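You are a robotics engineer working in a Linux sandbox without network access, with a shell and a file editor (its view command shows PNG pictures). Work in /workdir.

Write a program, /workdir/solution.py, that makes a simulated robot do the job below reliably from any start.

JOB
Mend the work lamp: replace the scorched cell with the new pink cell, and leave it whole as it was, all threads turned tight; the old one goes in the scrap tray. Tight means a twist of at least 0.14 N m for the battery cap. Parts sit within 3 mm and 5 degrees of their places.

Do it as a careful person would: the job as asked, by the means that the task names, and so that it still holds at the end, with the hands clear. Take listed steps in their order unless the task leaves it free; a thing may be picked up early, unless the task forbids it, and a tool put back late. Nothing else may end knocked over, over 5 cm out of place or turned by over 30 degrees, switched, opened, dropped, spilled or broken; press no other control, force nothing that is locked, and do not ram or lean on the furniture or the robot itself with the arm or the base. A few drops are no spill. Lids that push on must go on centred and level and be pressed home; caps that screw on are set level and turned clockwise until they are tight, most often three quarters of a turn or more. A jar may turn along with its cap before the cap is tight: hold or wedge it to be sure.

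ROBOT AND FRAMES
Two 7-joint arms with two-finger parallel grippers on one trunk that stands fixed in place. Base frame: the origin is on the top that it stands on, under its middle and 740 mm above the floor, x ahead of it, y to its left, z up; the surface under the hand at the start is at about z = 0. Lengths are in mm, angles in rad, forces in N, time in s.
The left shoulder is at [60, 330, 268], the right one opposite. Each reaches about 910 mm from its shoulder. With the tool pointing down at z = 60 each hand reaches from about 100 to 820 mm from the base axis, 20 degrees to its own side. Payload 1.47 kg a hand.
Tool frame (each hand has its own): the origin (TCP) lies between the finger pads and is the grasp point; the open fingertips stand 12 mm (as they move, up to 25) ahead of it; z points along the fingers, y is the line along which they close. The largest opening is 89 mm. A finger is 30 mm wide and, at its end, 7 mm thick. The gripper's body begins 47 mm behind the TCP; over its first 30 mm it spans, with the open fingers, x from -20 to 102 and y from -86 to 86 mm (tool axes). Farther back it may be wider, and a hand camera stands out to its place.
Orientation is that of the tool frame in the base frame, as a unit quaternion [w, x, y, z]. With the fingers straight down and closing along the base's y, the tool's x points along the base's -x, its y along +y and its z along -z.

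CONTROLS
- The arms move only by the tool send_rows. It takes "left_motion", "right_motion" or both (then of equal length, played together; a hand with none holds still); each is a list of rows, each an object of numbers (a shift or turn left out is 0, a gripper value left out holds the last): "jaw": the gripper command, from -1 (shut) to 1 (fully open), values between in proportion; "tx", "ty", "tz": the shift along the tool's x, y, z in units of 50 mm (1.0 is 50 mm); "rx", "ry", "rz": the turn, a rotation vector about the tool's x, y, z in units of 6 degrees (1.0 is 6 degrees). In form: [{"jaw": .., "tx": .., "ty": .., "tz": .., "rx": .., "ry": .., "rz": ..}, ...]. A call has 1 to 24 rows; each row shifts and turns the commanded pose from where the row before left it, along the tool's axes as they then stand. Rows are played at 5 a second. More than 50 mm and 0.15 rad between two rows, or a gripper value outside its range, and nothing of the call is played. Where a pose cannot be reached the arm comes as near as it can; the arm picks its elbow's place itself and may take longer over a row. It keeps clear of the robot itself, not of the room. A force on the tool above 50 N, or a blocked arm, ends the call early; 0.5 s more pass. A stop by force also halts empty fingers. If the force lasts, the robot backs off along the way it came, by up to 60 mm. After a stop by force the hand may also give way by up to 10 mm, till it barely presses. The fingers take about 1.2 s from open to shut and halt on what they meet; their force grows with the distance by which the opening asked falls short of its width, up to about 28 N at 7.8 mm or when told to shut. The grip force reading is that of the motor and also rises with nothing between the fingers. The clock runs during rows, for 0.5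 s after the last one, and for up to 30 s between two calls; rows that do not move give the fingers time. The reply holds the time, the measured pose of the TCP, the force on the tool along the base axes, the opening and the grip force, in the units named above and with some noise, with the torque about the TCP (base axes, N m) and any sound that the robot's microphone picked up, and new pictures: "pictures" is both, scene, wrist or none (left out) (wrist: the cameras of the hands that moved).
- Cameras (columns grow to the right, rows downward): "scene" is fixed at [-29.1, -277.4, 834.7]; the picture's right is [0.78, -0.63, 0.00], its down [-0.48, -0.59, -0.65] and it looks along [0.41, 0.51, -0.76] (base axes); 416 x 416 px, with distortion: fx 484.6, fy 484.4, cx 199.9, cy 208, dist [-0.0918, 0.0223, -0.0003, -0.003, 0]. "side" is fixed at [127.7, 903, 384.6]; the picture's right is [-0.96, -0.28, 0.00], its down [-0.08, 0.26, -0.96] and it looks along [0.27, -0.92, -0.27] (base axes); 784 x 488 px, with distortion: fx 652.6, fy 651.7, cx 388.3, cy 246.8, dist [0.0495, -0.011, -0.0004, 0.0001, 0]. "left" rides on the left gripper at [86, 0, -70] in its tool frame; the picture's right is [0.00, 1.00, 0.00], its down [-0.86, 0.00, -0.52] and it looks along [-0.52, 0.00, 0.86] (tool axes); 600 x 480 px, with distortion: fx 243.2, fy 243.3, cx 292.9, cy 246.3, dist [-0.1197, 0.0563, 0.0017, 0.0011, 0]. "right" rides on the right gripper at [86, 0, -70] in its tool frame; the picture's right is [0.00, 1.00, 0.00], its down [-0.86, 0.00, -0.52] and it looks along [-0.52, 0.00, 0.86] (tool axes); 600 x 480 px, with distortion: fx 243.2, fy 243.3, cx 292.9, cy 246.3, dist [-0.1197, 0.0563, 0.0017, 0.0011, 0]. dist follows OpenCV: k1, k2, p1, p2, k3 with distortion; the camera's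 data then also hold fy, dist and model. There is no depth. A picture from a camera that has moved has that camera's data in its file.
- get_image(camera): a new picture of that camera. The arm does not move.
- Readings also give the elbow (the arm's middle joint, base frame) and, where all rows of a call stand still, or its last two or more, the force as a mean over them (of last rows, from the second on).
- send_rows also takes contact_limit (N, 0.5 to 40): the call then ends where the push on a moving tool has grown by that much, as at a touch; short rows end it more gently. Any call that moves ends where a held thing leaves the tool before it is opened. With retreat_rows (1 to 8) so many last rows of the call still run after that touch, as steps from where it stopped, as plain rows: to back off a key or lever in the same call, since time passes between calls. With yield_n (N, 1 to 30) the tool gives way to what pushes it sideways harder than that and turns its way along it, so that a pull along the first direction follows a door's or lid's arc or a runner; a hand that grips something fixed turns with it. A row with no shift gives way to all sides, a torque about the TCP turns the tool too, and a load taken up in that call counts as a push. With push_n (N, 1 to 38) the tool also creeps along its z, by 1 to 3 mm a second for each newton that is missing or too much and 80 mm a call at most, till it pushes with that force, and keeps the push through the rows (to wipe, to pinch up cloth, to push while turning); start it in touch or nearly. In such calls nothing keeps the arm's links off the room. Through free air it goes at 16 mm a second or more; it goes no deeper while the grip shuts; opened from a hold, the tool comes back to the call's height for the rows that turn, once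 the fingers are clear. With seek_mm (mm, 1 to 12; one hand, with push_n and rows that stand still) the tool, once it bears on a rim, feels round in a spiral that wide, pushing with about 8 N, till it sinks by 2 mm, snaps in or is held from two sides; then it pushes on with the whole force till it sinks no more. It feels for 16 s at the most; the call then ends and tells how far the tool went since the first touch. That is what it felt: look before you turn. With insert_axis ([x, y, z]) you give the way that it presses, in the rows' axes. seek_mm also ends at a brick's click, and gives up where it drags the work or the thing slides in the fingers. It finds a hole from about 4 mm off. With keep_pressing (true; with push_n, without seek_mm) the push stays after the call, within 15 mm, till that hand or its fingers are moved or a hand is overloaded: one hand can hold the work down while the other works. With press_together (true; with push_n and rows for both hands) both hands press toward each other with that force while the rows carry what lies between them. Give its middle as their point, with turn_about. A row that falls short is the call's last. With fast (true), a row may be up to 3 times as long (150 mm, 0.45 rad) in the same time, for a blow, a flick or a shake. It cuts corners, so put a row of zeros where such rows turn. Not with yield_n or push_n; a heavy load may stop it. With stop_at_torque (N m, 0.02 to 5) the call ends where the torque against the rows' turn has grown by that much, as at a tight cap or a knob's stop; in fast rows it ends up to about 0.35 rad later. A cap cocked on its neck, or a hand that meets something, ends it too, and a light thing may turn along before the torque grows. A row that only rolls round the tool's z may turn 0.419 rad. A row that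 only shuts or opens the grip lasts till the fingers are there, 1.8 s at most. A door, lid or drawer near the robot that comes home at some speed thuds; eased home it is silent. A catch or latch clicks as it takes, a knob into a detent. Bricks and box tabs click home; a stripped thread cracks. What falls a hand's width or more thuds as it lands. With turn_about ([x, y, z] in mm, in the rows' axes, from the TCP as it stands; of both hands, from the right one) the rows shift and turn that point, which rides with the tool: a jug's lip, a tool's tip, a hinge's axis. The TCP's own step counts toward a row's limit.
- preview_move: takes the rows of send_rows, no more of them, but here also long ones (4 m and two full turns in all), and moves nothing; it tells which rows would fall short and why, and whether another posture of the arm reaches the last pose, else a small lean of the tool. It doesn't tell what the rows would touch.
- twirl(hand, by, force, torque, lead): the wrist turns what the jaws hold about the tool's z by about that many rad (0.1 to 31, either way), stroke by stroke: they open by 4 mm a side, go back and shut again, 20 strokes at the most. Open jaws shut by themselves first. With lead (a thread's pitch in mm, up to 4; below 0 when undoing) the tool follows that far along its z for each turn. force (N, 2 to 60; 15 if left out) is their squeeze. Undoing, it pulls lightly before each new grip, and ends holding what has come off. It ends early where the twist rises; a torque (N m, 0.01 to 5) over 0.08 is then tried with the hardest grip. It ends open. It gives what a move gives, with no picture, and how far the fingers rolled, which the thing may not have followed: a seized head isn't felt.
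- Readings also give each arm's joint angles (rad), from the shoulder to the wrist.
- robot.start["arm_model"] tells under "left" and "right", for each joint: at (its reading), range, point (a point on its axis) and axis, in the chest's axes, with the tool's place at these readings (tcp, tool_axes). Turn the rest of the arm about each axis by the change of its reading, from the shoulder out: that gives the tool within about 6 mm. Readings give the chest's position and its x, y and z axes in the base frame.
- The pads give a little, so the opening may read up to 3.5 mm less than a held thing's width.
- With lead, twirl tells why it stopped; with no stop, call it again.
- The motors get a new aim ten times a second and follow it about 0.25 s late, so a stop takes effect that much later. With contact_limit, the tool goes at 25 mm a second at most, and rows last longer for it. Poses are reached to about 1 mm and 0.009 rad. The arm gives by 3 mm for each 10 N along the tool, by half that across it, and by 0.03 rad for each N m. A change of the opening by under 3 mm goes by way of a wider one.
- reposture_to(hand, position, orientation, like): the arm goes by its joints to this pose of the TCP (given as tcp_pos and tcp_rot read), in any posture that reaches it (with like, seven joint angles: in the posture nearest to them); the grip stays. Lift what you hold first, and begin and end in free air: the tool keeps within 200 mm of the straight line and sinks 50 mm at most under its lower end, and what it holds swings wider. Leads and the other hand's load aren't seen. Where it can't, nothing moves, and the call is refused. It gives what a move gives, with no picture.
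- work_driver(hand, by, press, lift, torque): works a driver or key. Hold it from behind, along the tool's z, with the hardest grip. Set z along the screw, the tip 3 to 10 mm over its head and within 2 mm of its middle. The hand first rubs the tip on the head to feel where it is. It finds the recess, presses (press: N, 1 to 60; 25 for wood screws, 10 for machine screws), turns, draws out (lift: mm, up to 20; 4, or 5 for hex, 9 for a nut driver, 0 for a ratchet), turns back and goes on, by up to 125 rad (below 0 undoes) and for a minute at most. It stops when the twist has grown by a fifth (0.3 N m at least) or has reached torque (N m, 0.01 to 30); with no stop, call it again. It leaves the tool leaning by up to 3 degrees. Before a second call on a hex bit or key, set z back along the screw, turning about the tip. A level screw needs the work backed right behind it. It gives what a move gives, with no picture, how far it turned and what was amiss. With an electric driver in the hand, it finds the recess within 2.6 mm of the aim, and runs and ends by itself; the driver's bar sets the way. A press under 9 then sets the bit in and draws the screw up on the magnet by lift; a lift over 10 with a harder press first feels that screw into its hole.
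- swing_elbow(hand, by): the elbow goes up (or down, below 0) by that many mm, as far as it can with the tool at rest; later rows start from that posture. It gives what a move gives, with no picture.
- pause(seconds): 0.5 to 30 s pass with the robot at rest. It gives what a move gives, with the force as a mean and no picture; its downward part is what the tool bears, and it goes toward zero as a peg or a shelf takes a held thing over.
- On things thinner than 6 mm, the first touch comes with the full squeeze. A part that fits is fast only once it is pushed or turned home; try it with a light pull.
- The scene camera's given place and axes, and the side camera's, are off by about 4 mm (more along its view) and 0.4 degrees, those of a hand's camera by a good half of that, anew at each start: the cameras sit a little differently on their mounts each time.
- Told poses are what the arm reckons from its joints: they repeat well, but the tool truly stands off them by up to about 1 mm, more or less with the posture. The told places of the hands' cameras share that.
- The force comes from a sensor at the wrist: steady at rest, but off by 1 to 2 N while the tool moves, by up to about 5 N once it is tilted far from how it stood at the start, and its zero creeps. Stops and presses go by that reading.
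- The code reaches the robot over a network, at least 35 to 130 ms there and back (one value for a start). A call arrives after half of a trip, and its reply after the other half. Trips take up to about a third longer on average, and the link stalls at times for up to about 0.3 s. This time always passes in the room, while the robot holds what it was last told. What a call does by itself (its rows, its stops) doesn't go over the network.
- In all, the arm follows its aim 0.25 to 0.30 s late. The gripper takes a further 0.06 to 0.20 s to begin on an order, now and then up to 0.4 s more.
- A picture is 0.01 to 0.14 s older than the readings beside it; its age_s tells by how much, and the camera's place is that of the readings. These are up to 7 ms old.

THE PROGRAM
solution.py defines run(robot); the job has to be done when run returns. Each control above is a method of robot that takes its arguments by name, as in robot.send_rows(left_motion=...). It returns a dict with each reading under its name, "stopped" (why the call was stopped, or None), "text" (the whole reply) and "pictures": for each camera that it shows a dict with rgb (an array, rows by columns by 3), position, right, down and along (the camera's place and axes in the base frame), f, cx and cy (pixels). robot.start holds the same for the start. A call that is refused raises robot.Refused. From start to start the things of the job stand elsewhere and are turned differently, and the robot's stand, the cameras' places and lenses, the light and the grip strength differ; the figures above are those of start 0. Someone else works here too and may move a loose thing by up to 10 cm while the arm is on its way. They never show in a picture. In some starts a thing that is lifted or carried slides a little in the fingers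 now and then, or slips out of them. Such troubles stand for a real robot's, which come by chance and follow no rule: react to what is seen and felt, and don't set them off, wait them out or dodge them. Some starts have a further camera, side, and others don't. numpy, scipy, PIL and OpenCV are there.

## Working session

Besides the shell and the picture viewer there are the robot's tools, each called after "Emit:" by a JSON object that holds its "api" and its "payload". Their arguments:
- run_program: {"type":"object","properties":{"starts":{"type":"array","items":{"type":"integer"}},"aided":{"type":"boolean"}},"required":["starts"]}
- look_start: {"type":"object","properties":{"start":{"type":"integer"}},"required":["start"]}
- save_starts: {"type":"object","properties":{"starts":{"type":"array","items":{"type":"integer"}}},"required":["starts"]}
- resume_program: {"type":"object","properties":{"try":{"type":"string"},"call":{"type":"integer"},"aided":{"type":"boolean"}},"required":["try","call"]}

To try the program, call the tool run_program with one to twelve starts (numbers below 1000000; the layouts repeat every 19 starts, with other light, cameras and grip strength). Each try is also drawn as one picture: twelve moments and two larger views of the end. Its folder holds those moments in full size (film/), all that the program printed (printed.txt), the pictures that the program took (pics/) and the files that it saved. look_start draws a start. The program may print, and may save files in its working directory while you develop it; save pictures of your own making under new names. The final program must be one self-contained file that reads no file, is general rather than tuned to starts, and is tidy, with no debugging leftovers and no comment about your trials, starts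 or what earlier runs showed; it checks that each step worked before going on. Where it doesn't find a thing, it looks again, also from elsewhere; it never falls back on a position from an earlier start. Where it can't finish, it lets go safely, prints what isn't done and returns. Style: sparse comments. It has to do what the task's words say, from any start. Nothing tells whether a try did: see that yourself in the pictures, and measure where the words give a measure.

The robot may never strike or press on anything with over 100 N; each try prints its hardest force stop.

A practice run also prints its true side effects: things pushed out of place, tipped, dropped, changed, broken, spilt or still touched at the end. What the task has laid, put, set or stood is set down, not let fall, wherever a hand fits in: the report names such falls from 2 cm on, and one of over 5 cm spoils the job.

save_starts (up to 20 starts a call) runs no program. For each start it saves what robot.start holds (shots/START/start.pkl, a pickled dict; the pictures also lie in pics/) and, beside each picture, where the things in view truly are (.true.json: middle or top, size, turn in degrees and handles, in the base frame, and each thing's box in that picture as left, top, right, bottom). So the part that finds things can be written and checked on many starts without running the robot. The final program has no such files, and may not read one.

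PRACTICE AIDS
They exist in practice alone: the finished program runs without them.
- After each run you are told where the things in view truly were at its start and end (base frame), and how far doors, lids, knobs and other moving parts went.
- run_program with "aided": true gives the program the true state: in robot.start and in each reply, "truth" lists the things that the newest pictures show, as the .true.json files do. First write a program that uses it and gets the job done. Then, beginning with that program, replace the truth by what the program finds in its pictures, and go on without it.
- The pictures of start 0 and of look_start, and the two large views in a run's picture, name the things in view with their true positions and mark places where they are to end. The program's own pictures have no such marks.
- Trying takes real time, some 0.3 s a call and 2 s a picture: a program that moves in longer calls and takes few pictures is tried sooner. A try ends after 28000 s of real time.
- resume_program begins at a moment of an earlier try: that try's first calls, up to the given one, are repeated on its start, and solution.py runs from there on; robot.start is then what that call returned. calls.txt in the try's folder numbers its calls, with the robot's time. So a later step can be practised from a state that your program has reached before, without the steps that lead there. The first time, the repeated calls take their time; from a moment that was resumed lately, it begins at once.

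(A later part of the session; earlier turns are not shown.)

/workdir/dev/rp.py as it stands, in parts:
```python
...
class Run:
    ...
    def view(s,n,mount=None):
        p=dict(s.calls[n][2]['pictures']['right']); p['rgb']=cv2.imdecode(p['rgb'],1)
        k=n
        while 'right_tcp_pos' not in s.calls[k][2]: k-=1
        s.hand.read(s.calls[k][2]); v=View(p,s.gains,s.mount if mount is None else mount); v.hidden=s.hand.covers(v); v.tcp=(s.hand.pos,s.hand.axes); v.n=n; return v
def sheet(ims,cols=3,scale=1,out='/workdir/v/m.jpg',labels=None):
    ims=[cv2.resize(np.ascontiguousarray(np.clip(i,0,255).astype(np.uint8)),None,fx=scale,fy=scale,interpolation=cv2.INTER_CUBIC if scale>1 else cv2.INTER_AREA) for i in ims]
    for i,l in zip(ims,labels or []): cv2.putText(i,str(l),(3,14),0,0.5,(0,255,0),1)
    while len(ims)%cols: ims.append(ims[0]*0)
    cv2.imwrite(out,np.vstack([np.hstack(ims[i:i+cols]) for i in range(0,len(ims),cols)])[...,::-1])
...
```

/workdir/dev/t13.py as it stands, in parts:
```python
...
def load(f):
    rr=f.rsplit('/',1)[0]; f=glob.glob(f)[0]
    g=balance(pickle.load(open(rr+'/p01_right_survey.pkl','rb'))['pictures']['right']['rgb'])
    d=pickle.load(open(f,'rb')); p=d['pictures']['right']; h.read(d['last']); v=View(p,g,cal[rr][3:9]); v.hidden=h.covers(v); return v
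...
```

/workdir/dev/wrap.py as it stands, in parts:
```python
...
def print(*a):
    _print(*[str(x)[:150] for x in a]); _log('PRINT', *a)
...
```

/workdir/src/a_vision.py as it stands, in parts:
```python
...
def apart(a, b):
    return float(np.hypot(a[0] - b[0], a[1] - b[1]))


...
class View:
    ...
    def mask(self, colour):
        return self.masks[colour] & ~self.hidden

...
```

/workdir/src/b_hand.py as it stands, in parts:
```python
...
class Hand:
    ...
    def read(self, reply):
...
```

```bash
cd /workdir && python dev/tr3.py 014_start52 D 125 batt | grep -v "IMG $\|set_jaws\|let_go>wait\|inspect>travel" | tail -n +14 | cut -c1-140; python - <<'E'
import pickle
s=pickle.load(open('/workdir/shots/0/start.pkl','rb'))
print(s['arm_model']['right'])
E
```

```text
     = measure_part None 0.3s
240 surveys>travel [292, -174, 320] az174 t-0 F1 w40 j [-0.1, -0.1, 1.5, -2.4]  
     = spot_parts [<battery cap c[383.56 -41.09 22.5 ] a[0. 0. 1.] low 8.0> <battery cap c[ 345.91 -177.26 25.5 ] a[-0.95 0.32 0. ] low 8.1>
     = measure_part None 0.4s
     = measure_part None 0.5s
    PRINT Setback: stopped in row 13 (right hand): the force on the tool passed its limit at 50 N (the readings are from after the stop); th
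253 let_go [661, -170, 168] az86 t0 F2 w44 j [-0.3, 0.2, 1.1, -1.3]  
254 look_at_lamp>travel [348, -30, 140] az-180 t1 F1 w44 j [0.1, 0.0, 0.8, -2.4]  
255 look_at_lamp>travel [350, -31, 140] az-180 t1 F1 w44 j [0.1, 0.0, 0.8, -2.4]  
     = find_lamp [<neck[322.94 -30.61 10. ] -11.9> #99 #63] 0.1s
257 surveys>travel [301, -26, 320] az180 t0 F1 w44 j [0.1, 0.0, 1.4, -2.3]  
     = spot_parts [<battery cap c[383.01 -41.52 22.5 ] a[0. 0. 1.] low 8.0> <battery cap c[ 345.18 -174.8 25.5 ] a[-0.72 0.69 0. ] low 8.1> 
     = measure_part None 0.4s
     = measure_part None 0.4s
    PRINT Setback: stopped in row 12 (right hand): the force on the tool passed its limit at 53 N (the readings are from after the stop); th
270 let_go [679, -100, 146] az87 t1 F5 w50 j [-0.3, 0.2, 1.2, -1.3]  
271 look_at_lamp>travel [351, -32, 145] az-180 t1 F1 w50 j [0.1, 0.0, 0.8, -2.4]  
272 look_at_lamp>travel [352, -31, 144] az180 t1 F0 w50 j [0.1, 0.0, 0.8, -2.4]  
     = find_lamp [<neck[323.16 -30.12 10. ] -11.9> #98 #61] 0.1s
274 surveys>travel [302, -26, 322] az180 t0 F1 w50 j [0.1, 0.0, 1.4, -2.3]  
     = spot_parts [<battery cap c[383.51 -41.07 22.5 ] a[0. 0. 1.] low 8.0> <battery cap c[ 343.8 -176.27 22.5 ] a[0. 0. 1.] low 8.0> <batte
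     = measure_part <battery cap c[382.22 -40.47 23.35] a[-0. -0. -1.] low 8.9> 0.3s
281 grip>travel [382, -41, 77] az-180 t0 F1 w52 j [0.1, -0.0, 0.6, -2.4]  
283 grip>feel [382, -41, 46] az-180 t0 F1 w52 j [0.1, -0.0, 0.6, -2.4]  
284 grip>feel [382, -40, 42] az-180 t0 F1 w52 j [0.1, -0.0, 0.5, -2.4]  
286 set_down>travel [382, -40, 70] az-180 t0 F1 w34 j [0.1, -0.0, 0.6, -2.4]  batt[384, -40, 52]/180
287 set_down>travel [413, 4, 60] az9 t0 F1 w34 j [-0.2, 0.1, 0.7, 0.5]  batt[410, 3, 42]/180
288 set_down>travel [430, 29, 60] az-90 t0 F1 w34 j [-0.5, 0.3, 0.7, 2.1]  batt[430, 32, 42]/180
289 set_down>feel [430, 30, 43] az-90 t0 F1 w34 j [-0.5, 0.4, 0.7, 2.1] ! batt[430, 32, 25]/180
291 set_down>release [430, 30, 75] az-90 t0 F1 w49 j [-0.6, 0.3, 0.8, 2.1]  
     = measure_part <battery cap c[429.86 32.18 21.3 ] a[ 0.12 -0.05 -0.99] low 4.6> 0.4s
299 grip>travel [430, 32, 140] az158 t0 F1 w45 j [-0.1, 0.0, 0.9, -2.0]  
300 grip>travel [430, 32, 78] az158 t0 F1 w45 j [-0.1, 0.0, 0.7, -2.0]  
302 grip>feel [429, 32, 45] az158 t0 F1 w45 j [-0.1, 0.1, 0.7, -2.0]  
303 grip>feel [430, 32, 43] az158 t0 F1 w45 j [-0.1, 0.1, 0.7, -2.0]  
305 set_down>travel [430, 32, 56] az158 t0 F0 w35 j [-0.1, 0.1, 0.7, -2.0]  batt[430, 32, 37]/180
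306 set_down>travel [429, 32, 56] az-12 t-0 F1 w35 j [-0.6, 0.4, 0.7, 0.7]  batt[429, 32, 38]/180
307 set_down>travel [430, 32, 62] az-90 t8 F1 w35 j [-0.9, 0.5, 0.9, 2.0]  batt[430, 30, 43]/172
308 set_down>feel [430, 32, 45] az-90 t8 F1 w35 j [-0.9, 0.5, 0.9, 2.0] ! batt[430, 30, 27]/172
310 set_down>release [430, 37, 76] az-90 t8 F1 w48 j [-0.9, 0.5, 1.0, 2.1]  
     = measure_part <battery cap c[430.04 28.24 21.1 ] a[-0. -0. -1.] low 6.6> 0.4s
318 grip>travel [430, 29, 141] az180 t-0 F1 w52 j [-0.3, 0.1, 0.9, -2.4]  
319 grip>travel [430, 29, 75] az180 t0 F1 w53 j [-0.3, 0.1, 0.8, -2.5]  
321 grip>feel [430, 28, 43] az180 t0 F1 w52 j [-0.2, 0.2, 0.7, -2.5]  
322 grip>feel [430, 28, 40] az180 t0 F1 w52 j [-0.2, 0.2, 0.7, -2.5]  
324 set_down>travel [430, 28, 51] az-180 t0 F1 w34 j [-0.2, 0.2, 0.7, -2.5]  batt[430, 28, 36]/180
325 set_down>travel [430, 28, 51] az12 t0 F1 w34 j [-0.8, 0.6, 0.8, 0.2]  
326 set_down>travel [430, 29, 58] az-90 t0 F1 w34 j [-1.1, 0.9, 1.0, 1.8]  batt[430, 29, 43]/180
327 set_down>feel [430, 28, 40] az-90 t0 F1 w34 j [-1.1, 0.9, 0.9, 1.8] ! batt[430, 29, 25]/180
329 set_down>release [430, 29, 72] az-90 t-0 F1 w48 j [-1.1, 0.8, 1.0, 1.8]  
333 inspect>keep_elbow_up [430, 29, 140] az105 t-0 F1 w48 j [-0.1, 0.0, 0.9, -1.1]  
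     = measure_part <battery cap c[430.61 28.4 21.4 ] a[-0. -0. -1.] low 6.9> 0.5s
338 grip>travel [405, 55, 140] az12 t0 F1 w52 j [-0.2, 0.1, 0.9, 0.6]  
339 grip>travel [396, 63, 141] az-45 t55 F1 w52 j [-0.5, -0.6, 1.3, 2.2]  
340 grip>travel [397, 62, 60] az-45 t55 F1 w52 j [-0.5, -0.6, 1.2, 2.3]  
{'at': [0.75433, -0.22969, -0.08325, 1.86366, -0.02077, 1.50517, -2.46615], 'range': [[-3.05433, 3.05433], [-2.02458, 2.05949], [-3.05433, 3.05433], [-0.05236, 3.15905], [-3.05433, 3.05433], [-1.65806, 3.10669], [-3.05433, 3.05433]], 'point': [[60.0, -330.0, 0.0], [60.0, -330.0, 0.0], [11.4, -375.7, 285.3], [51.5, -344.0, 297.3], [323.3, -128.6, 352.7], [323.3, -128.6, 352.7], [382.8, -81.1, 255.8]], 'axis': [[0.0, 0.0, 1.0], [-0.6849, 0.7287, 0.0], [-0.1659, -0.1559, 0.9737], [-0.6234, 0.7816, 0.0189], [0.7794, 0.6232, -0.0639], [-0.6246, 0.781, -0.0018], [0.0024, -0.0003, -1.0]], 'slides': [False, False, False, False, False, False, False], 'tcp': [383.2, -81.2, 106.0], 'tool_axes': [[-1.0, 0.0008, -0.0024], [0.0008, 1.0, -0.0003], [0.0024, -0.0003, -1.0]]}
```

```bash
cd /workdir && python dev/tr3.py 014_start52 236 10 batt | cut -c1-120; python dev/tr3.py 014_start53 A 28 batt | grep -v "set_jaws\|let_go" | cut -c1-190;  python dev/tr3.py 014_start54 A 28 batt | grep -v "set_jaws\|let_go" | cut -c1-190
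```

```text
236 inspect>travel [347, -174, 140] az93 t-0 F1 w40 j [0.0, -0.0, 0.8, -1.1]  batt[384, -41, 25]/180
237 IMG 
238 inspect>travel [347, -174, 141] az169 t-0 F1 w40 j [-0.2, -0.1, 0.8, -2.4]  
239 IMG 
     = measure_part None 0.3s
240 surveys>travel [292, -174, 320] az174 t-0 F1 w40 j [-0.1, -0.1, 1.5, -2.4]  
241 IMG 
     = spot_parts [<battery cap c[383.56 -41.09 22.5 ] a[0. 0. 1.] low 8.0> <battery cap c[ 345.91 -177.26 25.5 ] a[-0.9
242 inspect>travel [384, -41, 140] az105 t-0 F1 w40 j [0.0, 0.0, 0.8, -1.1]  
243 IMG 
244 inspect>travel [384, -41, 140] az-180 t0 F1 w40 j [0.1, 0.0, 0.8, -2.4]  
245 IMG 
     = measure_part None 0.4s
246 inspect>travel [346, -177, 139] az93 t0 F1 w40 j [0.1, 0.0, 0.8, -1.2]  
81 set_down>travel [321, 70, 129] az156 t-0 F0 w35 j [0.4, -0.1, 0.8, -1.7]  batt[322, 69, 110]/0
    PRINT DROP A [383.1, 63.5, 96.6] 0.0 [('pink cell', [301.0, -101.0, 45.0], 0), ('battery cap', [344.0, -34.0, 27.0], 90)]
82 set_down>travel [383, 64, 97] az171 t0 F0 w0 j [0.3, -0.1, 0.8, -2.0] ! batt[344, -34, 27]/90
    PRINT Setback: injected drop A
86 look_at_lamp>travel [352, 71, 140] az-180 t-0 F0 w40 j [0.4, -0.1, 0.9, -2.1]  
87 IMG 
     = find_lamp [<neck[322.29 71.04 10. ] -88.9> #86 #52] 0.1s
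88 inspect>travel [384, 64, 155] az105 t-0 F0 w40 j [0.3, -0.1, 0.9, -0.9]  
89 IMG 
90 inspect>travel [383, 64, 154] az-180 t0 F0 w40 j [0.4, -0.1, 0.9, -2.2]  
91 IMG 
     = measure_part None 0.0s
92 surveys>travel [370, 64, 320] az180 t0 F0 w40 j [0.4, -0.0, 1.4, -2.2]  
93 IMG 
     = spot_parts [<battery cap c[345.14 -37.25 22.5 ] a[0. 0. 1.] low 8.0> <battery cap c[250.42 428.2 22.5 ] a[0. 0. 1.] low 8.0>] 0.8s
94 inspect>travel [346, -38, 141] az105 t0 F0 w40 j [0.3, 0.0, 0.8, -1.1]  
95 IMG 
96 inspect>travel [345, -37, 141] az-180 t0 F0 w40 j [0.3, 0.0, 0.8, -2.4]  
97 IMG 
     = measure_part None 0.3s
98 inspect>travel [266, 353, 140] az117 t-0 F0 w40 j [0.2, -0.2, 1.6, -0.7]  
    PRINT Setback: a pose is out of reach
102 look_at_lamp>travel [353, 71, 139] az-180 t0 F0 w46 j [0.3, -0.1, 0.9, -2.2]  
103 IMG 
     = find_lamp [<neck[322.48 71.16 10. ] -88.9> #86 #52] 0.1s
104 surveys>travel [322, 93, 320] az-180 t0 F0 w46 j [0.4, -0.0, 1.4, -2.1]  
105 IMG 
     = spot_parts [<battery cap c[345.42 -35.89 22.5 ] a[0. 0. 1.] low 8.0> <battery cap c[244.12 419.71 25.5 ] a[-0.89 -0.45 0. ] low 8.1>] 0.6s
106 inspect>travel [346, -36, 140] az105 t0 F0 w46 j [0.3, 0.0, 0.8, -1.1]  
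107 IMG 
108 inspect>travel [346, -36, 140] az-180 t-0 F0 w46 j [0.2, 0.0, 0.8, -2.4]  
109 IMG 
     = measure_part None 0.5s
81 set_down>travel [271, 20, 127] az159 t0 F1 w35 j [0.6, 0.1, 0.8, -1.8]  batt[272, 19, 109]/0
    PRINT DROP A [334.4, 13.8, 94.9] 0.0 [('pink cell', [249.0, -139.0, 45.0], 0), ('battery cap', [412.0, 32.0, 28.0], 90)]
82 set_down>travel [334, 14, 95] az172 t-0 F1 w0 j [0.5, -0.1, 0.7, -2.0] ! batt[412, 32, 28]/90
    PRINT Setback: injected drop A
86 look_at_lamp>travel [302, 20, 141] az-180 t0 F1 w40 j [0.5, 0.0, 0.8, -2.2]  
87 IMG 
     = find_lamp [<neck[272.92 20.82 10. ] -89.6> #79 #47] 0.1s
88 inspect>travel [334, 13, 154] az105 t0 F1 w40 j [0.5, 0.0, 0.9, -0.9]  
89 IMG 
90 inspect>travel [334, 14, 154] az-180 t0 F1 w40 j [0.5, 0.0, 0.9, -2.3]  
91 IMG 
     = measure_part None 0.0s
92 surveys>travel [334, 13, 319] az-180 t-0 F1 w40 j [0.5, 0.1, 1.4, -2.3]  
93 IMG 
     = spot_parts [<battery cap c[ 293.33 -126.27 25.5 ] a[-0.06 1. 0. ] low 8.1> <battery cap c[ 548.63 -342.26 25.5 ] a[0.49 0.87 0. ] low 8.1> <battery
94 inspect>travel [294, -127, 140] az105 t-0 F1 w40 j [0.4, 0.2, 0.9, -1.3]  
95 inspect>keep_elbow_up [293, -126, 140] az105 t-0 F0 w40 j [0.4, 0.2, 0.9, -1.3]  
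96 IMG 
97 inspect>travel [293, -126, 140] az-180 t-0 F0 w40 j [0.2, 0.1, 0.8, -2.5]  
98 IMG 
     = measure_part None 0.3s
99 inspect>travel [549, -343, 140] az63 t-0 F0 w40 j [-0.1, 0.0, 0.9, -1.1]  
100 IMG 
101 inspect>travel [548, -343, 140] az139 t-0 F1 w40 j [0.0, -0.0, 0.9, -2.4]  
102 IMG 
     = measure_part None 0.3s
103 inspect>travel [234, 356, 142] az105 t-0 F1 w40 j [0.4, -0.3, 1.5, -0.4]  
104 inspect>travel [233, 357, 140] az105 t0 F0 w40 j [0.4, -0.3, 1.4, -0.4]  
105 IMG 
106 inspect>travel [233, 356, 142] az105 t0 F0 w40 j [0.4, -0.3, 1.4, -0.4]  
107 inspect>travel [233, 356, 139] az-180 t-0 F0 w40 j [0.5, -0.5, 1.4, -1.7]  
108 IMG 
     = measure_part None 0.5s
109 surveys>travel [294, -137, 320] az180 t-0 F0 w40 j [0.3, 0.2, 1.4, -2.6]  
```

```bash
cd /workdir && python - <<'E'
__name__='x'; exec(open('/workdir/dev/rp.py').read())
ims=[];lab=[]
for nm,ns in (('014_start52',(243,245)),('014_start53',(95,97)),('014_start54',(91,93))):
    r=Run(nm)
    for n in ns:
        v=r.view(n); a=v.rgb*1.6; b=a.copy(); b[v.mask('black')]=[0,0,255]
        sl=(slice(0,300),slice(140,460))
        ims+=[a[sl],b[sl]]; lab+=[nm[-2:]+' '+str(n),'']
sheet(ims,4,1,labels=lab)
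E
```

```text
(no output)
```

View /workdir/v/m.jpg

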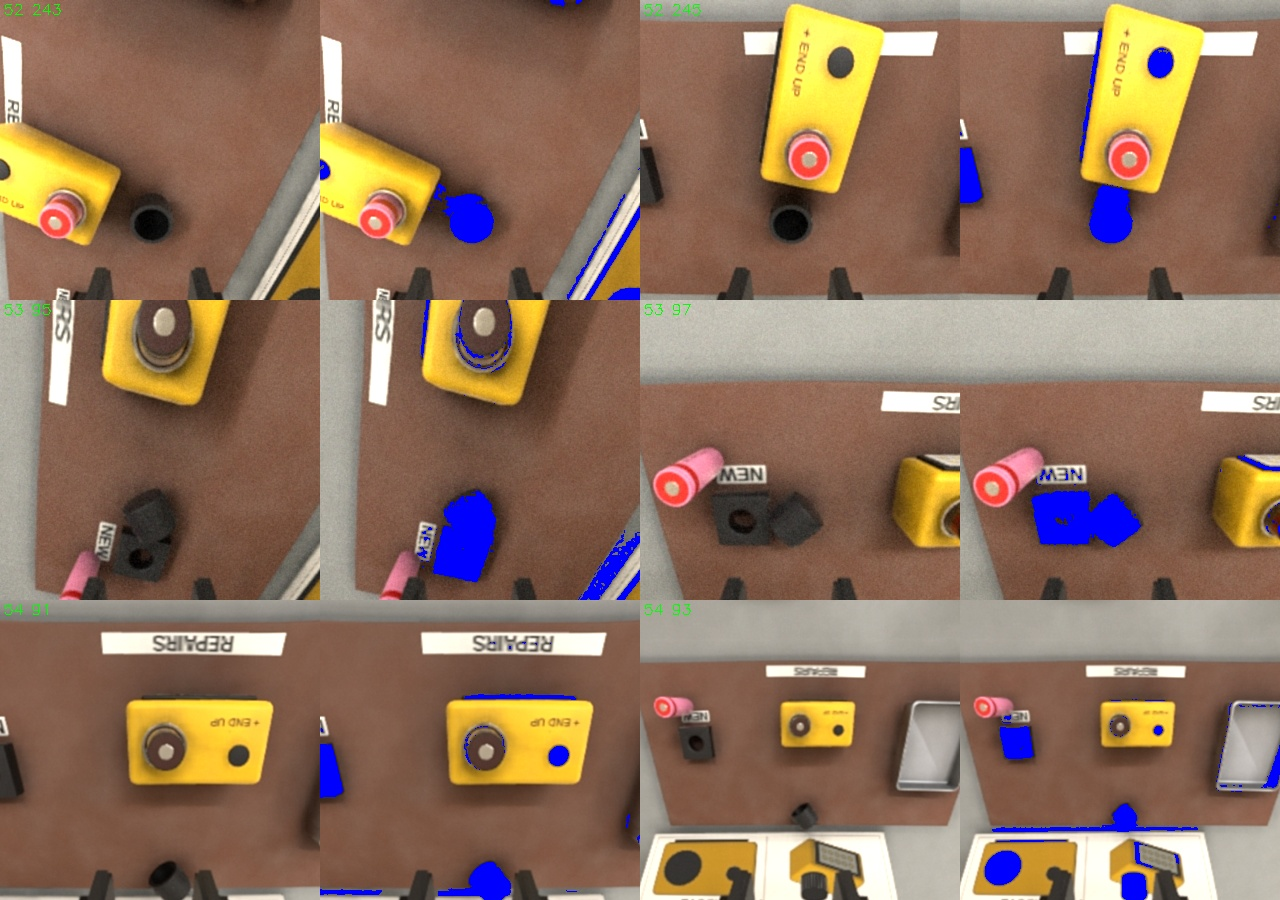

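```bash
cd /workdir && python dev/tr3.py 014_start50 B 50 scor | grep -v "set_jaws\|let_go\|look_at_\|find_\|cell_in" | cut -c1-170;  python dev/tr3.py 014_start49 B 60 scor | grep -v "set_jaws\|let_go\|look_at_\|find_\|cell_in\|inspect>" | cut -c1-170
```

```text
    PRINT DROP B [336.6, 173.9, 139.5] 0.0 [('pink cell', [312.0, -206.0, 10.0], 90), ('battery cap', [398.0, -1.0, 25.0], 0), ('scorched cell', [298.0, 1
    PRINT Setback: injected drop B
133 IMG 
135 IMG 
136 inspect>travel [336, 174, 190] az105 t-0 F0 w40 j [0.3, -0.1, 1.1, -0.7]  
137 IMG 
138 inspect>travel [336, 174, 190] az180 t0 F0 w40 j [0.5, -0.2, 1.1, -1.9]  
139 IMG 
     = measure_part None 0.0s
140 surveys>travel [336, 174, 320] az-180 t0 F1 w40 j [0.5, -0.2, 1.5, -2.0]  
141 IMG 
     = spot_parts [<scorched cell c[304.02 137.87 42.75] a[0. 0. 1.] low 8.0>] 0.4s
142 inspect>travel [303, 138, 140] az105 t0 F0 w40 j [0.3, -0.1, 0.9, -0.7]  
143 IMG 
144 inspect>travel [304, 138, 140] az-180 t-0 F0 w40 j [0.5, -0.2, 0.9, -1.9]  
145 IMG 
     = measure_part <scorched cell c[296.51 146.67 20.64] a[-0.69 0.72 -0.07] low 7.9> 0.3s
147 grip>travel [287, 157, 140] az133 t-0 F1 w31 j [0.4, -0.2, 0.9, -1.1]  
148 grip>travel [286, 157, 73] az133 t-0 F0 w31 j [0.4, -0.2, 0.8, -1.0]  scor[362, 140, 21]/90
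149 IMG scor[373, 131, 21]/90
    PRINT Setback: the scorched cell is no longer where it was
154 IMG 
156 IMG 
157 inspect>travel [296, 147, 140] az105 t-0 F0 w40 j [0.2, -0.1, 0.9, -0.7]  
158 IMG 
159 inspect>travel [296, 147, 140] az180 t-0 F0 w40 j [0.4, -0.2, 0.9, -1.9]  
160 IMG 
     = measure_part None 0.0s
161 surveys>travel [297, 147, 320] az180 t0 F0 w40 j [0.4, -0.1, 1.4, -2.0]  
162 IMG 
     = spot_parts [<scorched cell c[389.19 137.38 18.5 ] a[-0.94 -0.33 0. ] low 8.1>] 1.0s
163 inspect>travel [389, 138, 140] az105 t0 F0 w40 j [0.2, -0.1, 1.0, -0.8]  
164 IMG 
165 inspect>travel [390, 137, 140] az-180 t-0 F0 w40 j [0.4, -0.2, 1.0, -2.1]  
166 IMG 
     = measure_part None 0.4s
167 surveys>travel [256, -4, 319] az180 t-0 F1 w40 j [0.3, 0.1, 1.4, -2.2]  
168 IMG 
     = spot_parts [] 0.9s
169 surveys>travel [239, 243, 320] az-180 t-0 F0 w40 j [0.5, -0.3, 1.5, -1.7]  
170 IMG 
     = spot_parts [<scorched cell c[371.49 131.95 18.5 ] a[-0.94 -0.35 0. ] low 8.1>] 1.0s
171 inspect>travel [372, 133, 139] az105 t-0 F0 w40 j [0.3, -0.1, 1.0, -0.8]  
172 IMG 
173 inspect>travel [371, 133, 140] az180 t-0 F0 w40 j [0.4, -0.2, 1.0, -2.0]  
174 IMG 
     = measure_part None 0.3s
175 surveys>travel [220, 146, 319] az-180 t0 F0 w40 j [0.6, -0.1, 1.4, -1.9]  
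176 IMG 
     = spot_parts [<scorched cell c[378.94 135.49 18.5 ] a[-0.95 -0.31 0. ] low 8.1>] 1.0s
    PRINT DROP B [336.0, 124.7, 139.6] 0.0 [('pink cell', [378.0, -243.0, 10.0], 90), ('battery cap', [400.0, -50.0, 25.0], 0), ('scorched cell', [326.0, 
    PRINT Setback: injected drop B
134 IMG 
137 IMG 
139 IMG 
141 IMG 
     = measure_part None 0.0s
142 surveys>travel [337, 124, 319] az180 t-0 F1 w40 j [0.2, -0.0, 1.4, -2.1]  
143 IMG 
     = spot_parts [] 0.5s
144 surveys>travel [297, -26, 320] az-180 t0 F0 w40 j [0.0, 0.0, 1.4, -2.3]  
145 IMG 
     = spot_parts [] 1.0s
146 surveys>travel [279, 229, 320] az-180 t-0 F1 w40 j [0.2, -0.1, 1.5, -1.9]  
147 IMG 
     = spot_parts [<scorched cell c[551.68 213.28 42.75] a[0. 0. 1.] low 8.0>] 0.7s
    PRINT Setback: a pose is out of reach
153 IMG 
155 IMG 
156 surveys>travel [300, 22, 319] az180 t0 F1 w46 j [0.2, 0.0, 1.3, -2.2]  
157 IMG 
     = spot_parts [] 1.3s
158 surveys>travel [258, -127, 320] az180 t0 F0 w46 j [0.0, 0.0, 1.5, -2.4]  
159 IMG 
     = spot_parts [] 0.8s
160 surveys>travel [259, 173, 319] az180 t-0 F1 w46 j [0.3, -0.1, 1.4, -1.9]  
161 IMG 
     = spot_parts [<scorched cell c[314.63 74.93 42.75] a[0. 0. 1.] low 8.0>] 0.6s
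163 IMG 
165 IMG 
     = measure_part <scorched cell c[321.9 67.32 40.21] a[-0.23 0.01 0.97] low 4.0> 0.4s
167 grip>travel [315, 67, 140] az176 t0 F1 w31 j [0.3, -0.0, 0.9, -2.1]  
168 grip>travel [316, 67, 116] az176 t0 F1 w31 j [0.3, -0.1, 0.8, -2.0]  
169 IMG 
170 grip>feel [316, 68, 89] az177 t0 F0 w31 j [0.2, -0.1, 0.7, -2.0]  
171 grip>feel [316, 68, 89] az177 t0 F3 w31 j [0.2, -0.1, 0.7, -2.0]  
175 IMG 
176 set_down>travel [373, 184, 94] az122 t62 F3 w21 j [0.5, 1.1, 0.9, -2.3]  scor[355, 213, 65]/62
177 set_down>travel [373, 184, 87] az122 t62 F3 w21 j [0.5, 1.1, 0.9, -2.3]  scor[355, 213, 58]/62
178 set_down>feel [373, 185, 66] az122 t62 F3 w21 j [0.5, 1.1, 0.9, -2.3] ! scor[355, 214, 39]/67
180 set_down>release [384, 166, 78] az122 t62 F3 w35 j [0.5, 1.1, 0.9, -2.3]  scor[336, 210, 25]/90
183 IMG 
185 IMG 
187 IMG 
```

```bash
cd /workdir && python - <<'E'
__name__='x'; exec(open('/workdir/dev/rp.py').read())
r=Run('014_start50'); t0=0; out=[]
for i in range(146,420):
    n,k,rep=r.calls[i]; t0=rep.get('time_s',t0)
    for t in rep.get('truth') or []:
        if t['name']=='scorched cell' and (i<185 or i%12==0): out.append(f"{i}:{t0:.0f}s {t['centre'][0]:.0f},{t['centre'][1]:.0f}")
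print(' | '.join(out))
ims=[];lab=[]
for nm,ns in (('014_start50',(164,166)),('014_start49',(143,145,163,165))):
    r=Run(nm)
    for n in ns:
        v=r.view(n); a=v.rgb*1.6; b=a.copy(); b[v.mask('scorched')]=[0,0,255]
        sl=(slice(0,300),slice(140,460))
        ims+=[a[sl],b[sl]]; lab+=[nm[-2:]+' '+str(n),'']
sheet(ims,4,1,labels=lab)
E
```

```text
146:257s 298,146 | 147:259s 298,146 | 148:260s 362,140 | 149:260s 373,131 | 150:262s 373,131 | 151:264s 373,131 | 152:265s 373,131 | 153:267s 373,131 | 154:267s 373,131 | 155:270s 373,131 | 156:270s 373,131 | 157:275s 373,131 | 158:275s 373,131 | 159:278s 373,131 | 160:278s 373,131 | 161:280s 373,131 | 162:280s 373,131 | 163:285s 373,131 | 164:285s 373,131 | 165:288s 373,131 | 166:288s 373,131 | 167:292s 373,131 | 168:292s 373,131 | 169:296s 373,131 | 170:296s 373,131 | 171:302s 373,131 | 172:302s 373,131 | 173:305s 373,131 | 174:305s 373,131 | 175:308s 373,131 | 176:308s 373,131 | 177:311s 373,131 | 178:311s 373,131 | 179:315s 373,131 | 180:316s 373,131 | 181:316s 373,131 | 182:321s 373,131 | 183:322s 373,131 | 184:322s 373,131 | 192:338s 373,131 | 204:362s 373,131 | 216:382s 373,131 | 228:407s 373,131 | 240:426s 373,131 | 252:451s 373,131 | 264:474s 373,131 | 276:496s 373,131 | 288:515s 373,131 | 300:540s 373,131 | 312:559s 373,131 | 324:585s 373,131 | 336:603s 373,131 | 348:631s 373,131 | 360:649s 373,131 | 372:671s 373,131 | 384:691s 373,131 | 396:715s 373,131 | 408:737s 373,131
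```

View /workdir/v/m.jpg

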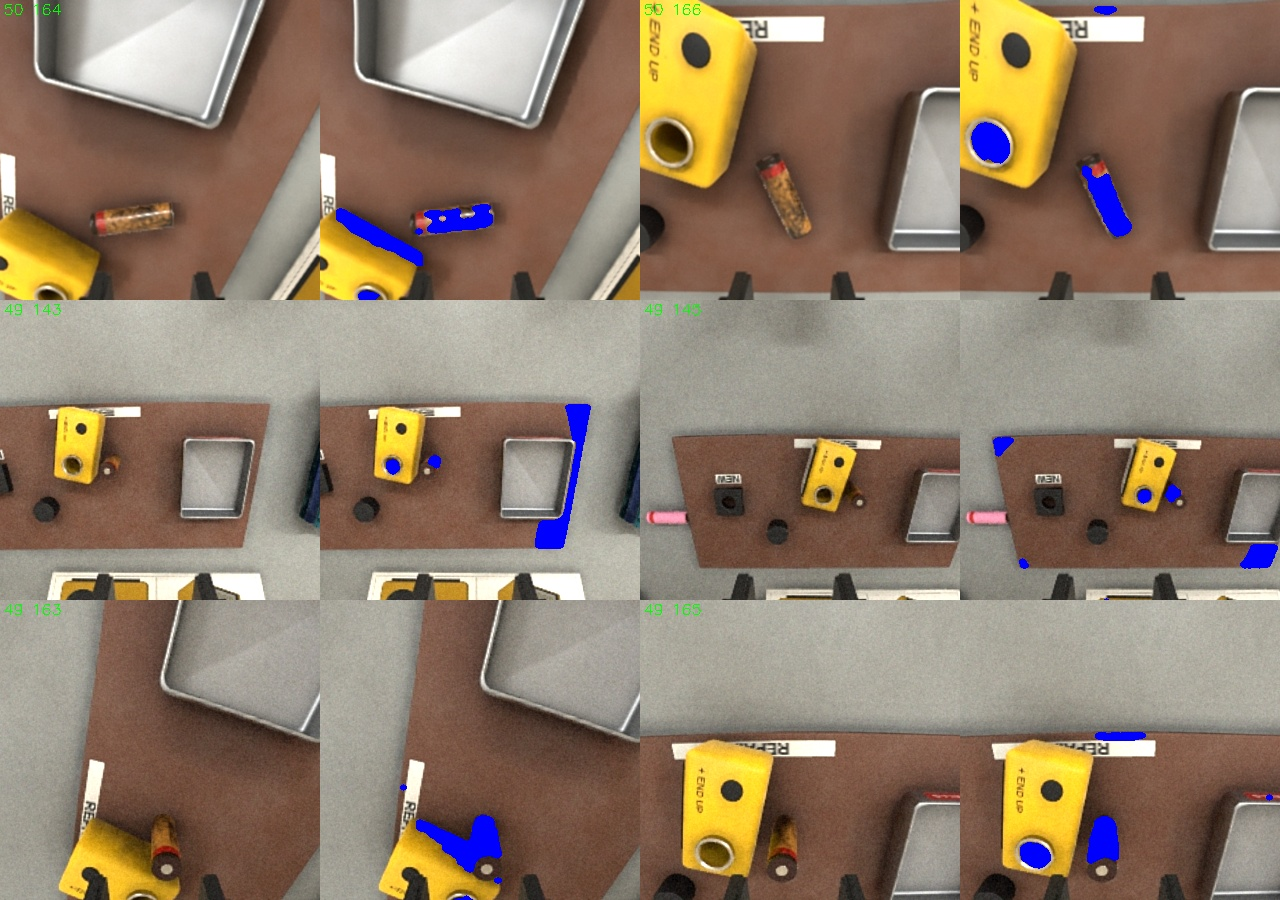

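```bash
cd /workdir && grep -n "cap is no longer" -B9 runs/014_start50/log.txt | grep -v "  T " | head -8 | cut -c1-170; grep -n "straighten" -A5 runs/014_start52/log.txt | cut -c1-200 | head -14; python - <<'E'
__name__='x'; exec(open('/workdir/dev/rp.py').read())
ims=[];lab=[]
r=Run('014_start50'); ns=[n for n,c in r.pics if 'upright>grip' in c and 'close_lamp' in c][:1]; ns=[ns[0]-5]+ns
ns=[max(n for n,c in r.pics if n<ns[1]),ns[1]]
for nm,ns in (('014_start50',ns),):
    r=Run(nm)
    for n in ns:
        v=r.view(n); a=v.rgb*1.6; b=a.copy(); b[v.mask('black')]=[0,0,255]; b[v.hidden]*=0.5
        sl=(slice(100,400),slice(140,460))
        ims+=[a[sl],b[sl]]; lab+=[nm[-2:]+' '+str(n),'']
sheet(ims,4,1,labels=lab)
E
```

```text
1546-      = measure_part <battery cap c[361.41  40.32  28.82] a[ 0.91 -0.37 -0.17] low 9.2> 0.3s
1547-603 1042.7 close_lamp>upright>take>grip>set_jaws  [366.5, 37.9, 139.8] az 179.9 t -0.0 F [0.4, 0.1, 0.2] T [0.0, 0.04, -0.01] w 44.8 
1548-604 1044.2 close_lamp>upright>take>grip>travel>pass_through>play  [361.2, 40.6, 139.6] az 158.1 t -0.0 F [0.6, 0.2, 0.1] T [-0.01, 0.07, -0.01] w 44.8 
1549-605 1045.3 close_lamp>upright>take>grip>travel>pass_through>play  [361.4, 40.6, 88.4] az 157.7 t 0.1 F [0.6, 0.4, 0.4] T [-0.03, 0.06, -0.01] w 44.8 
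1550-606 get_image close_lamp>upright>take>grip>look 
1555:PRINT Setback: the battery cap is no longer where it was
--
1577-      = measure_part <battery cap c[361.92  40.08  28.67] a[ 0.93 -0.34 -0.1 ] low 9.8> 0.3s
852:455 get_image close_lamp>screw_cap_tight>straighten_lamp>look 
853-      T pink cell [324.0, -31.0, 53.0] 127.0 0
854-      T battery cap [325.0, -31.0, 79.0] -74.0 0
855-      T scorched cell [350.0, 168.0, 25.0] -149.0 90
856-      T work lamp [303.0, -29.0, 40.0] -9.0 0
857-      = find_lamp None 0.0sTraceback (most recent call last):
  File "<stdin>", line 3, in <module>
IndexError: list index out of range
```

View /workdir/v/m.jpg

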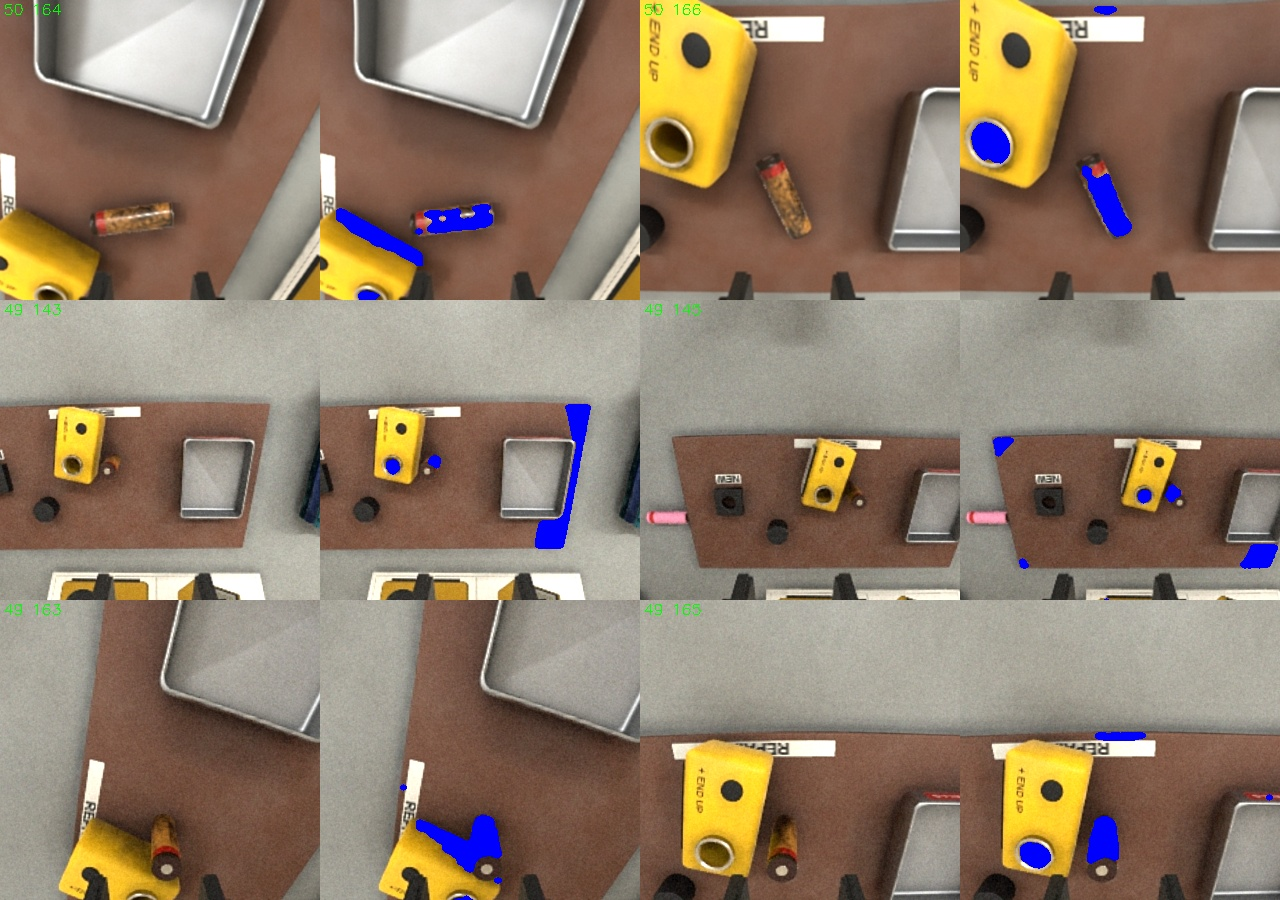

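```bash
cd /workdir && python - <<'E'
__name__='x'; exec(open('/workdir/dev/rp.py').read())
ims=[];lab=[]
for nm,ns in (('014_start50',(602,606)),):
    r=Run(nm)
    for n in ns:
        v=r.view(n); a=v.rgb*1.6; b=a.copy(); b[v.mask('black')]=[0,0,255]; b[v.hidden]*=0.5
        sl=(slice(100,360),slice(140,460))
        ims+=[a[sl],b[sl]]; lab+=[nm[-2:]+' '+str(n),'']
sheet(ims,4,1,labels=lab)
E
```

```text
(no output)
```

View /workdir/v/m.jpg

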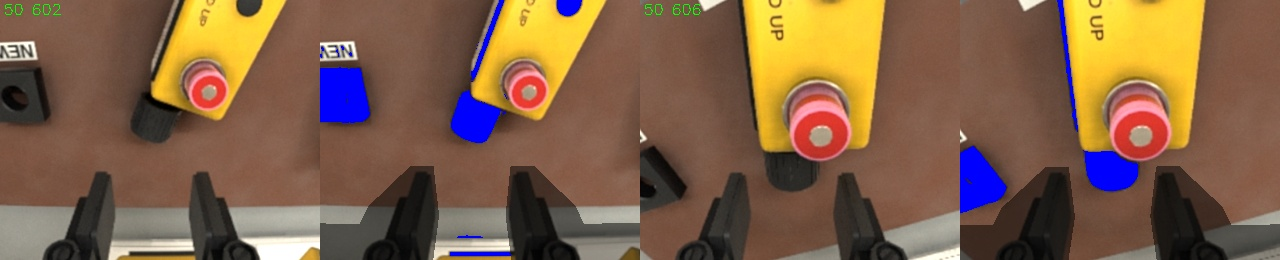

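```bash
cd /workdir && cp -r src src_v2 && python - <<'E'
__name__='x'; exec(open('/workdir/dev/rp.py').read())
S={}
for d in glob.glob('shots/*'): S[int(d[6:])]=pickle.load(open(d+'/start.pkl','rb'))
for d in glob.glob('runs/*/replies.pkl'):
    try:
        s=pickle.load(open(d,'rb'))[2]
        if s['time_s']==0: S[int(re.search(r'start(\d+)',d)[1])]=s
    except Exception as e: pass
print(len(S))
for side,sy in(('right',-330),('left',330)):
    A=np.array([[k]+list(s[side+'_tcp_pos'])+[180-np.degrees(np.arctan2(s[side+'_tcp_pos'][1]-sy,s[side+'_tcp_pos'][0]-60))]+list(s[side+'_joint angles']) for k,s in sorted(S.items())])
    print(side,A.min(0).round(2).tolist(),A.max(0).round(2).tolist())
    for r in A[np.argsort(-A[:,4])[:5]]: print(r.round(2).tolist())
print([ (k,s['left_tcp_pos'],s['right_tcp_pos']) for k,s in S.items() if apart(s['left_tcp_pos'],s['right_tcp_pos'])<300])
E
```

```text
54
right [0.0, 316.4, -348.1, 270.0, 131.25, 0.12, -0.67, -1.49, 1.46, -0.64, 1.22, -2.71] [54.0, 552.7, -35.2, 378.1, 182.1, 1.79, 0.17, 0.44, 2.22, 0.03, 1.62, -2.32]
[51.0, 552.7, -348.1, 272.3, 182.1, 1.79, -0.63, -1.49, 1.81, -0.64, 1.42, -2.71]
[2.0, 437.6, -222.8, 285.4, 164.15, 1.58, -0.67, -1.0, 2.14, -0.56, 1.43, -2.37]
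[24.0, 400.3, -232.3, 320.9, 163.98, 1.12, -0.56, -0.64, 2.17, -0.33, 1.44, -2.54]
[21.0, 416.3, -203.6, 311.2, 160.47, 1.14, -0.45, -0.65, 2.14, -0.27, 1.38, -2.55]
[49.0, 417.9, -198.2, 290.3, 159.78, 1.4, -0.55, -0.84, 2.17, -0.41, 1.37, -2.42]
left [0.0, 323.0, 53.4, 273.1, 182.8, 0.61, -0.91, -0.82, 1.92, -0.59, 1.26, -2.78] [54.0, 443.0, 311.8, 377.8, 220.13, 1.41, -0.17, 0.08, 2.31, 0.02, 1.72, -2.33]
[13.0, 388.1, 53.4, 326.5, 220.13, 0.62, -0.17, 0.08, 1.95, 0.01, 1.37, -2.45]
[51.0, 388.6, 54.2, 334.3, 220.01, 0.62, -0.17, 0.07, 1.92, 0.02, 1.39, -2.45]
[20.0, 378.0, 100.9, 322.5, 215.77, 0.89, -0.3, -0.23, 2.07, -0.07, 1.37, -2.46]
[32.0, 372.9, 119.7, 310.9, 213.91, 1.06, -0.38, -0.39, 2.15, -0.15, 1.35, -2.41]
[21.0, 372.3, 121.8, 307.9, 213.69, 0.75, -0.36, -0.14, 2.16, -0.05, 1.33, -2.51]
[(8, [362.0, 148.5, 323.4], [373.4, -119.5, 372.2]), (13, [388.1, 53.4, 326.5], [334.6, -203.8, 372.4]), (15, [384.4, 257.8, 309.7], [389.4, -36.6, 286.8]), (1, [372.8, 122.0, 303.3], [356.7, -161.6, 320.3]), (33, [370.2, 126.6, 373.7], [432.8, -164.9, 298.7]), (27, [354.0, 167.4, 342.8], [369.0, -130.1, 368.5]), (42, [360.2, 152.8, 353.2], [444.5, -131.4, 271.2]), (20, [378.0, 100.9, 322.5], [365.6, -140.1, 325.3]), (45, [443.0, 133.2, 287.6], [366.8, -136.0, 377.6]), (44, [343.3, 189.2, 360.7], [381.6, -88.7, 349.9])]
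```

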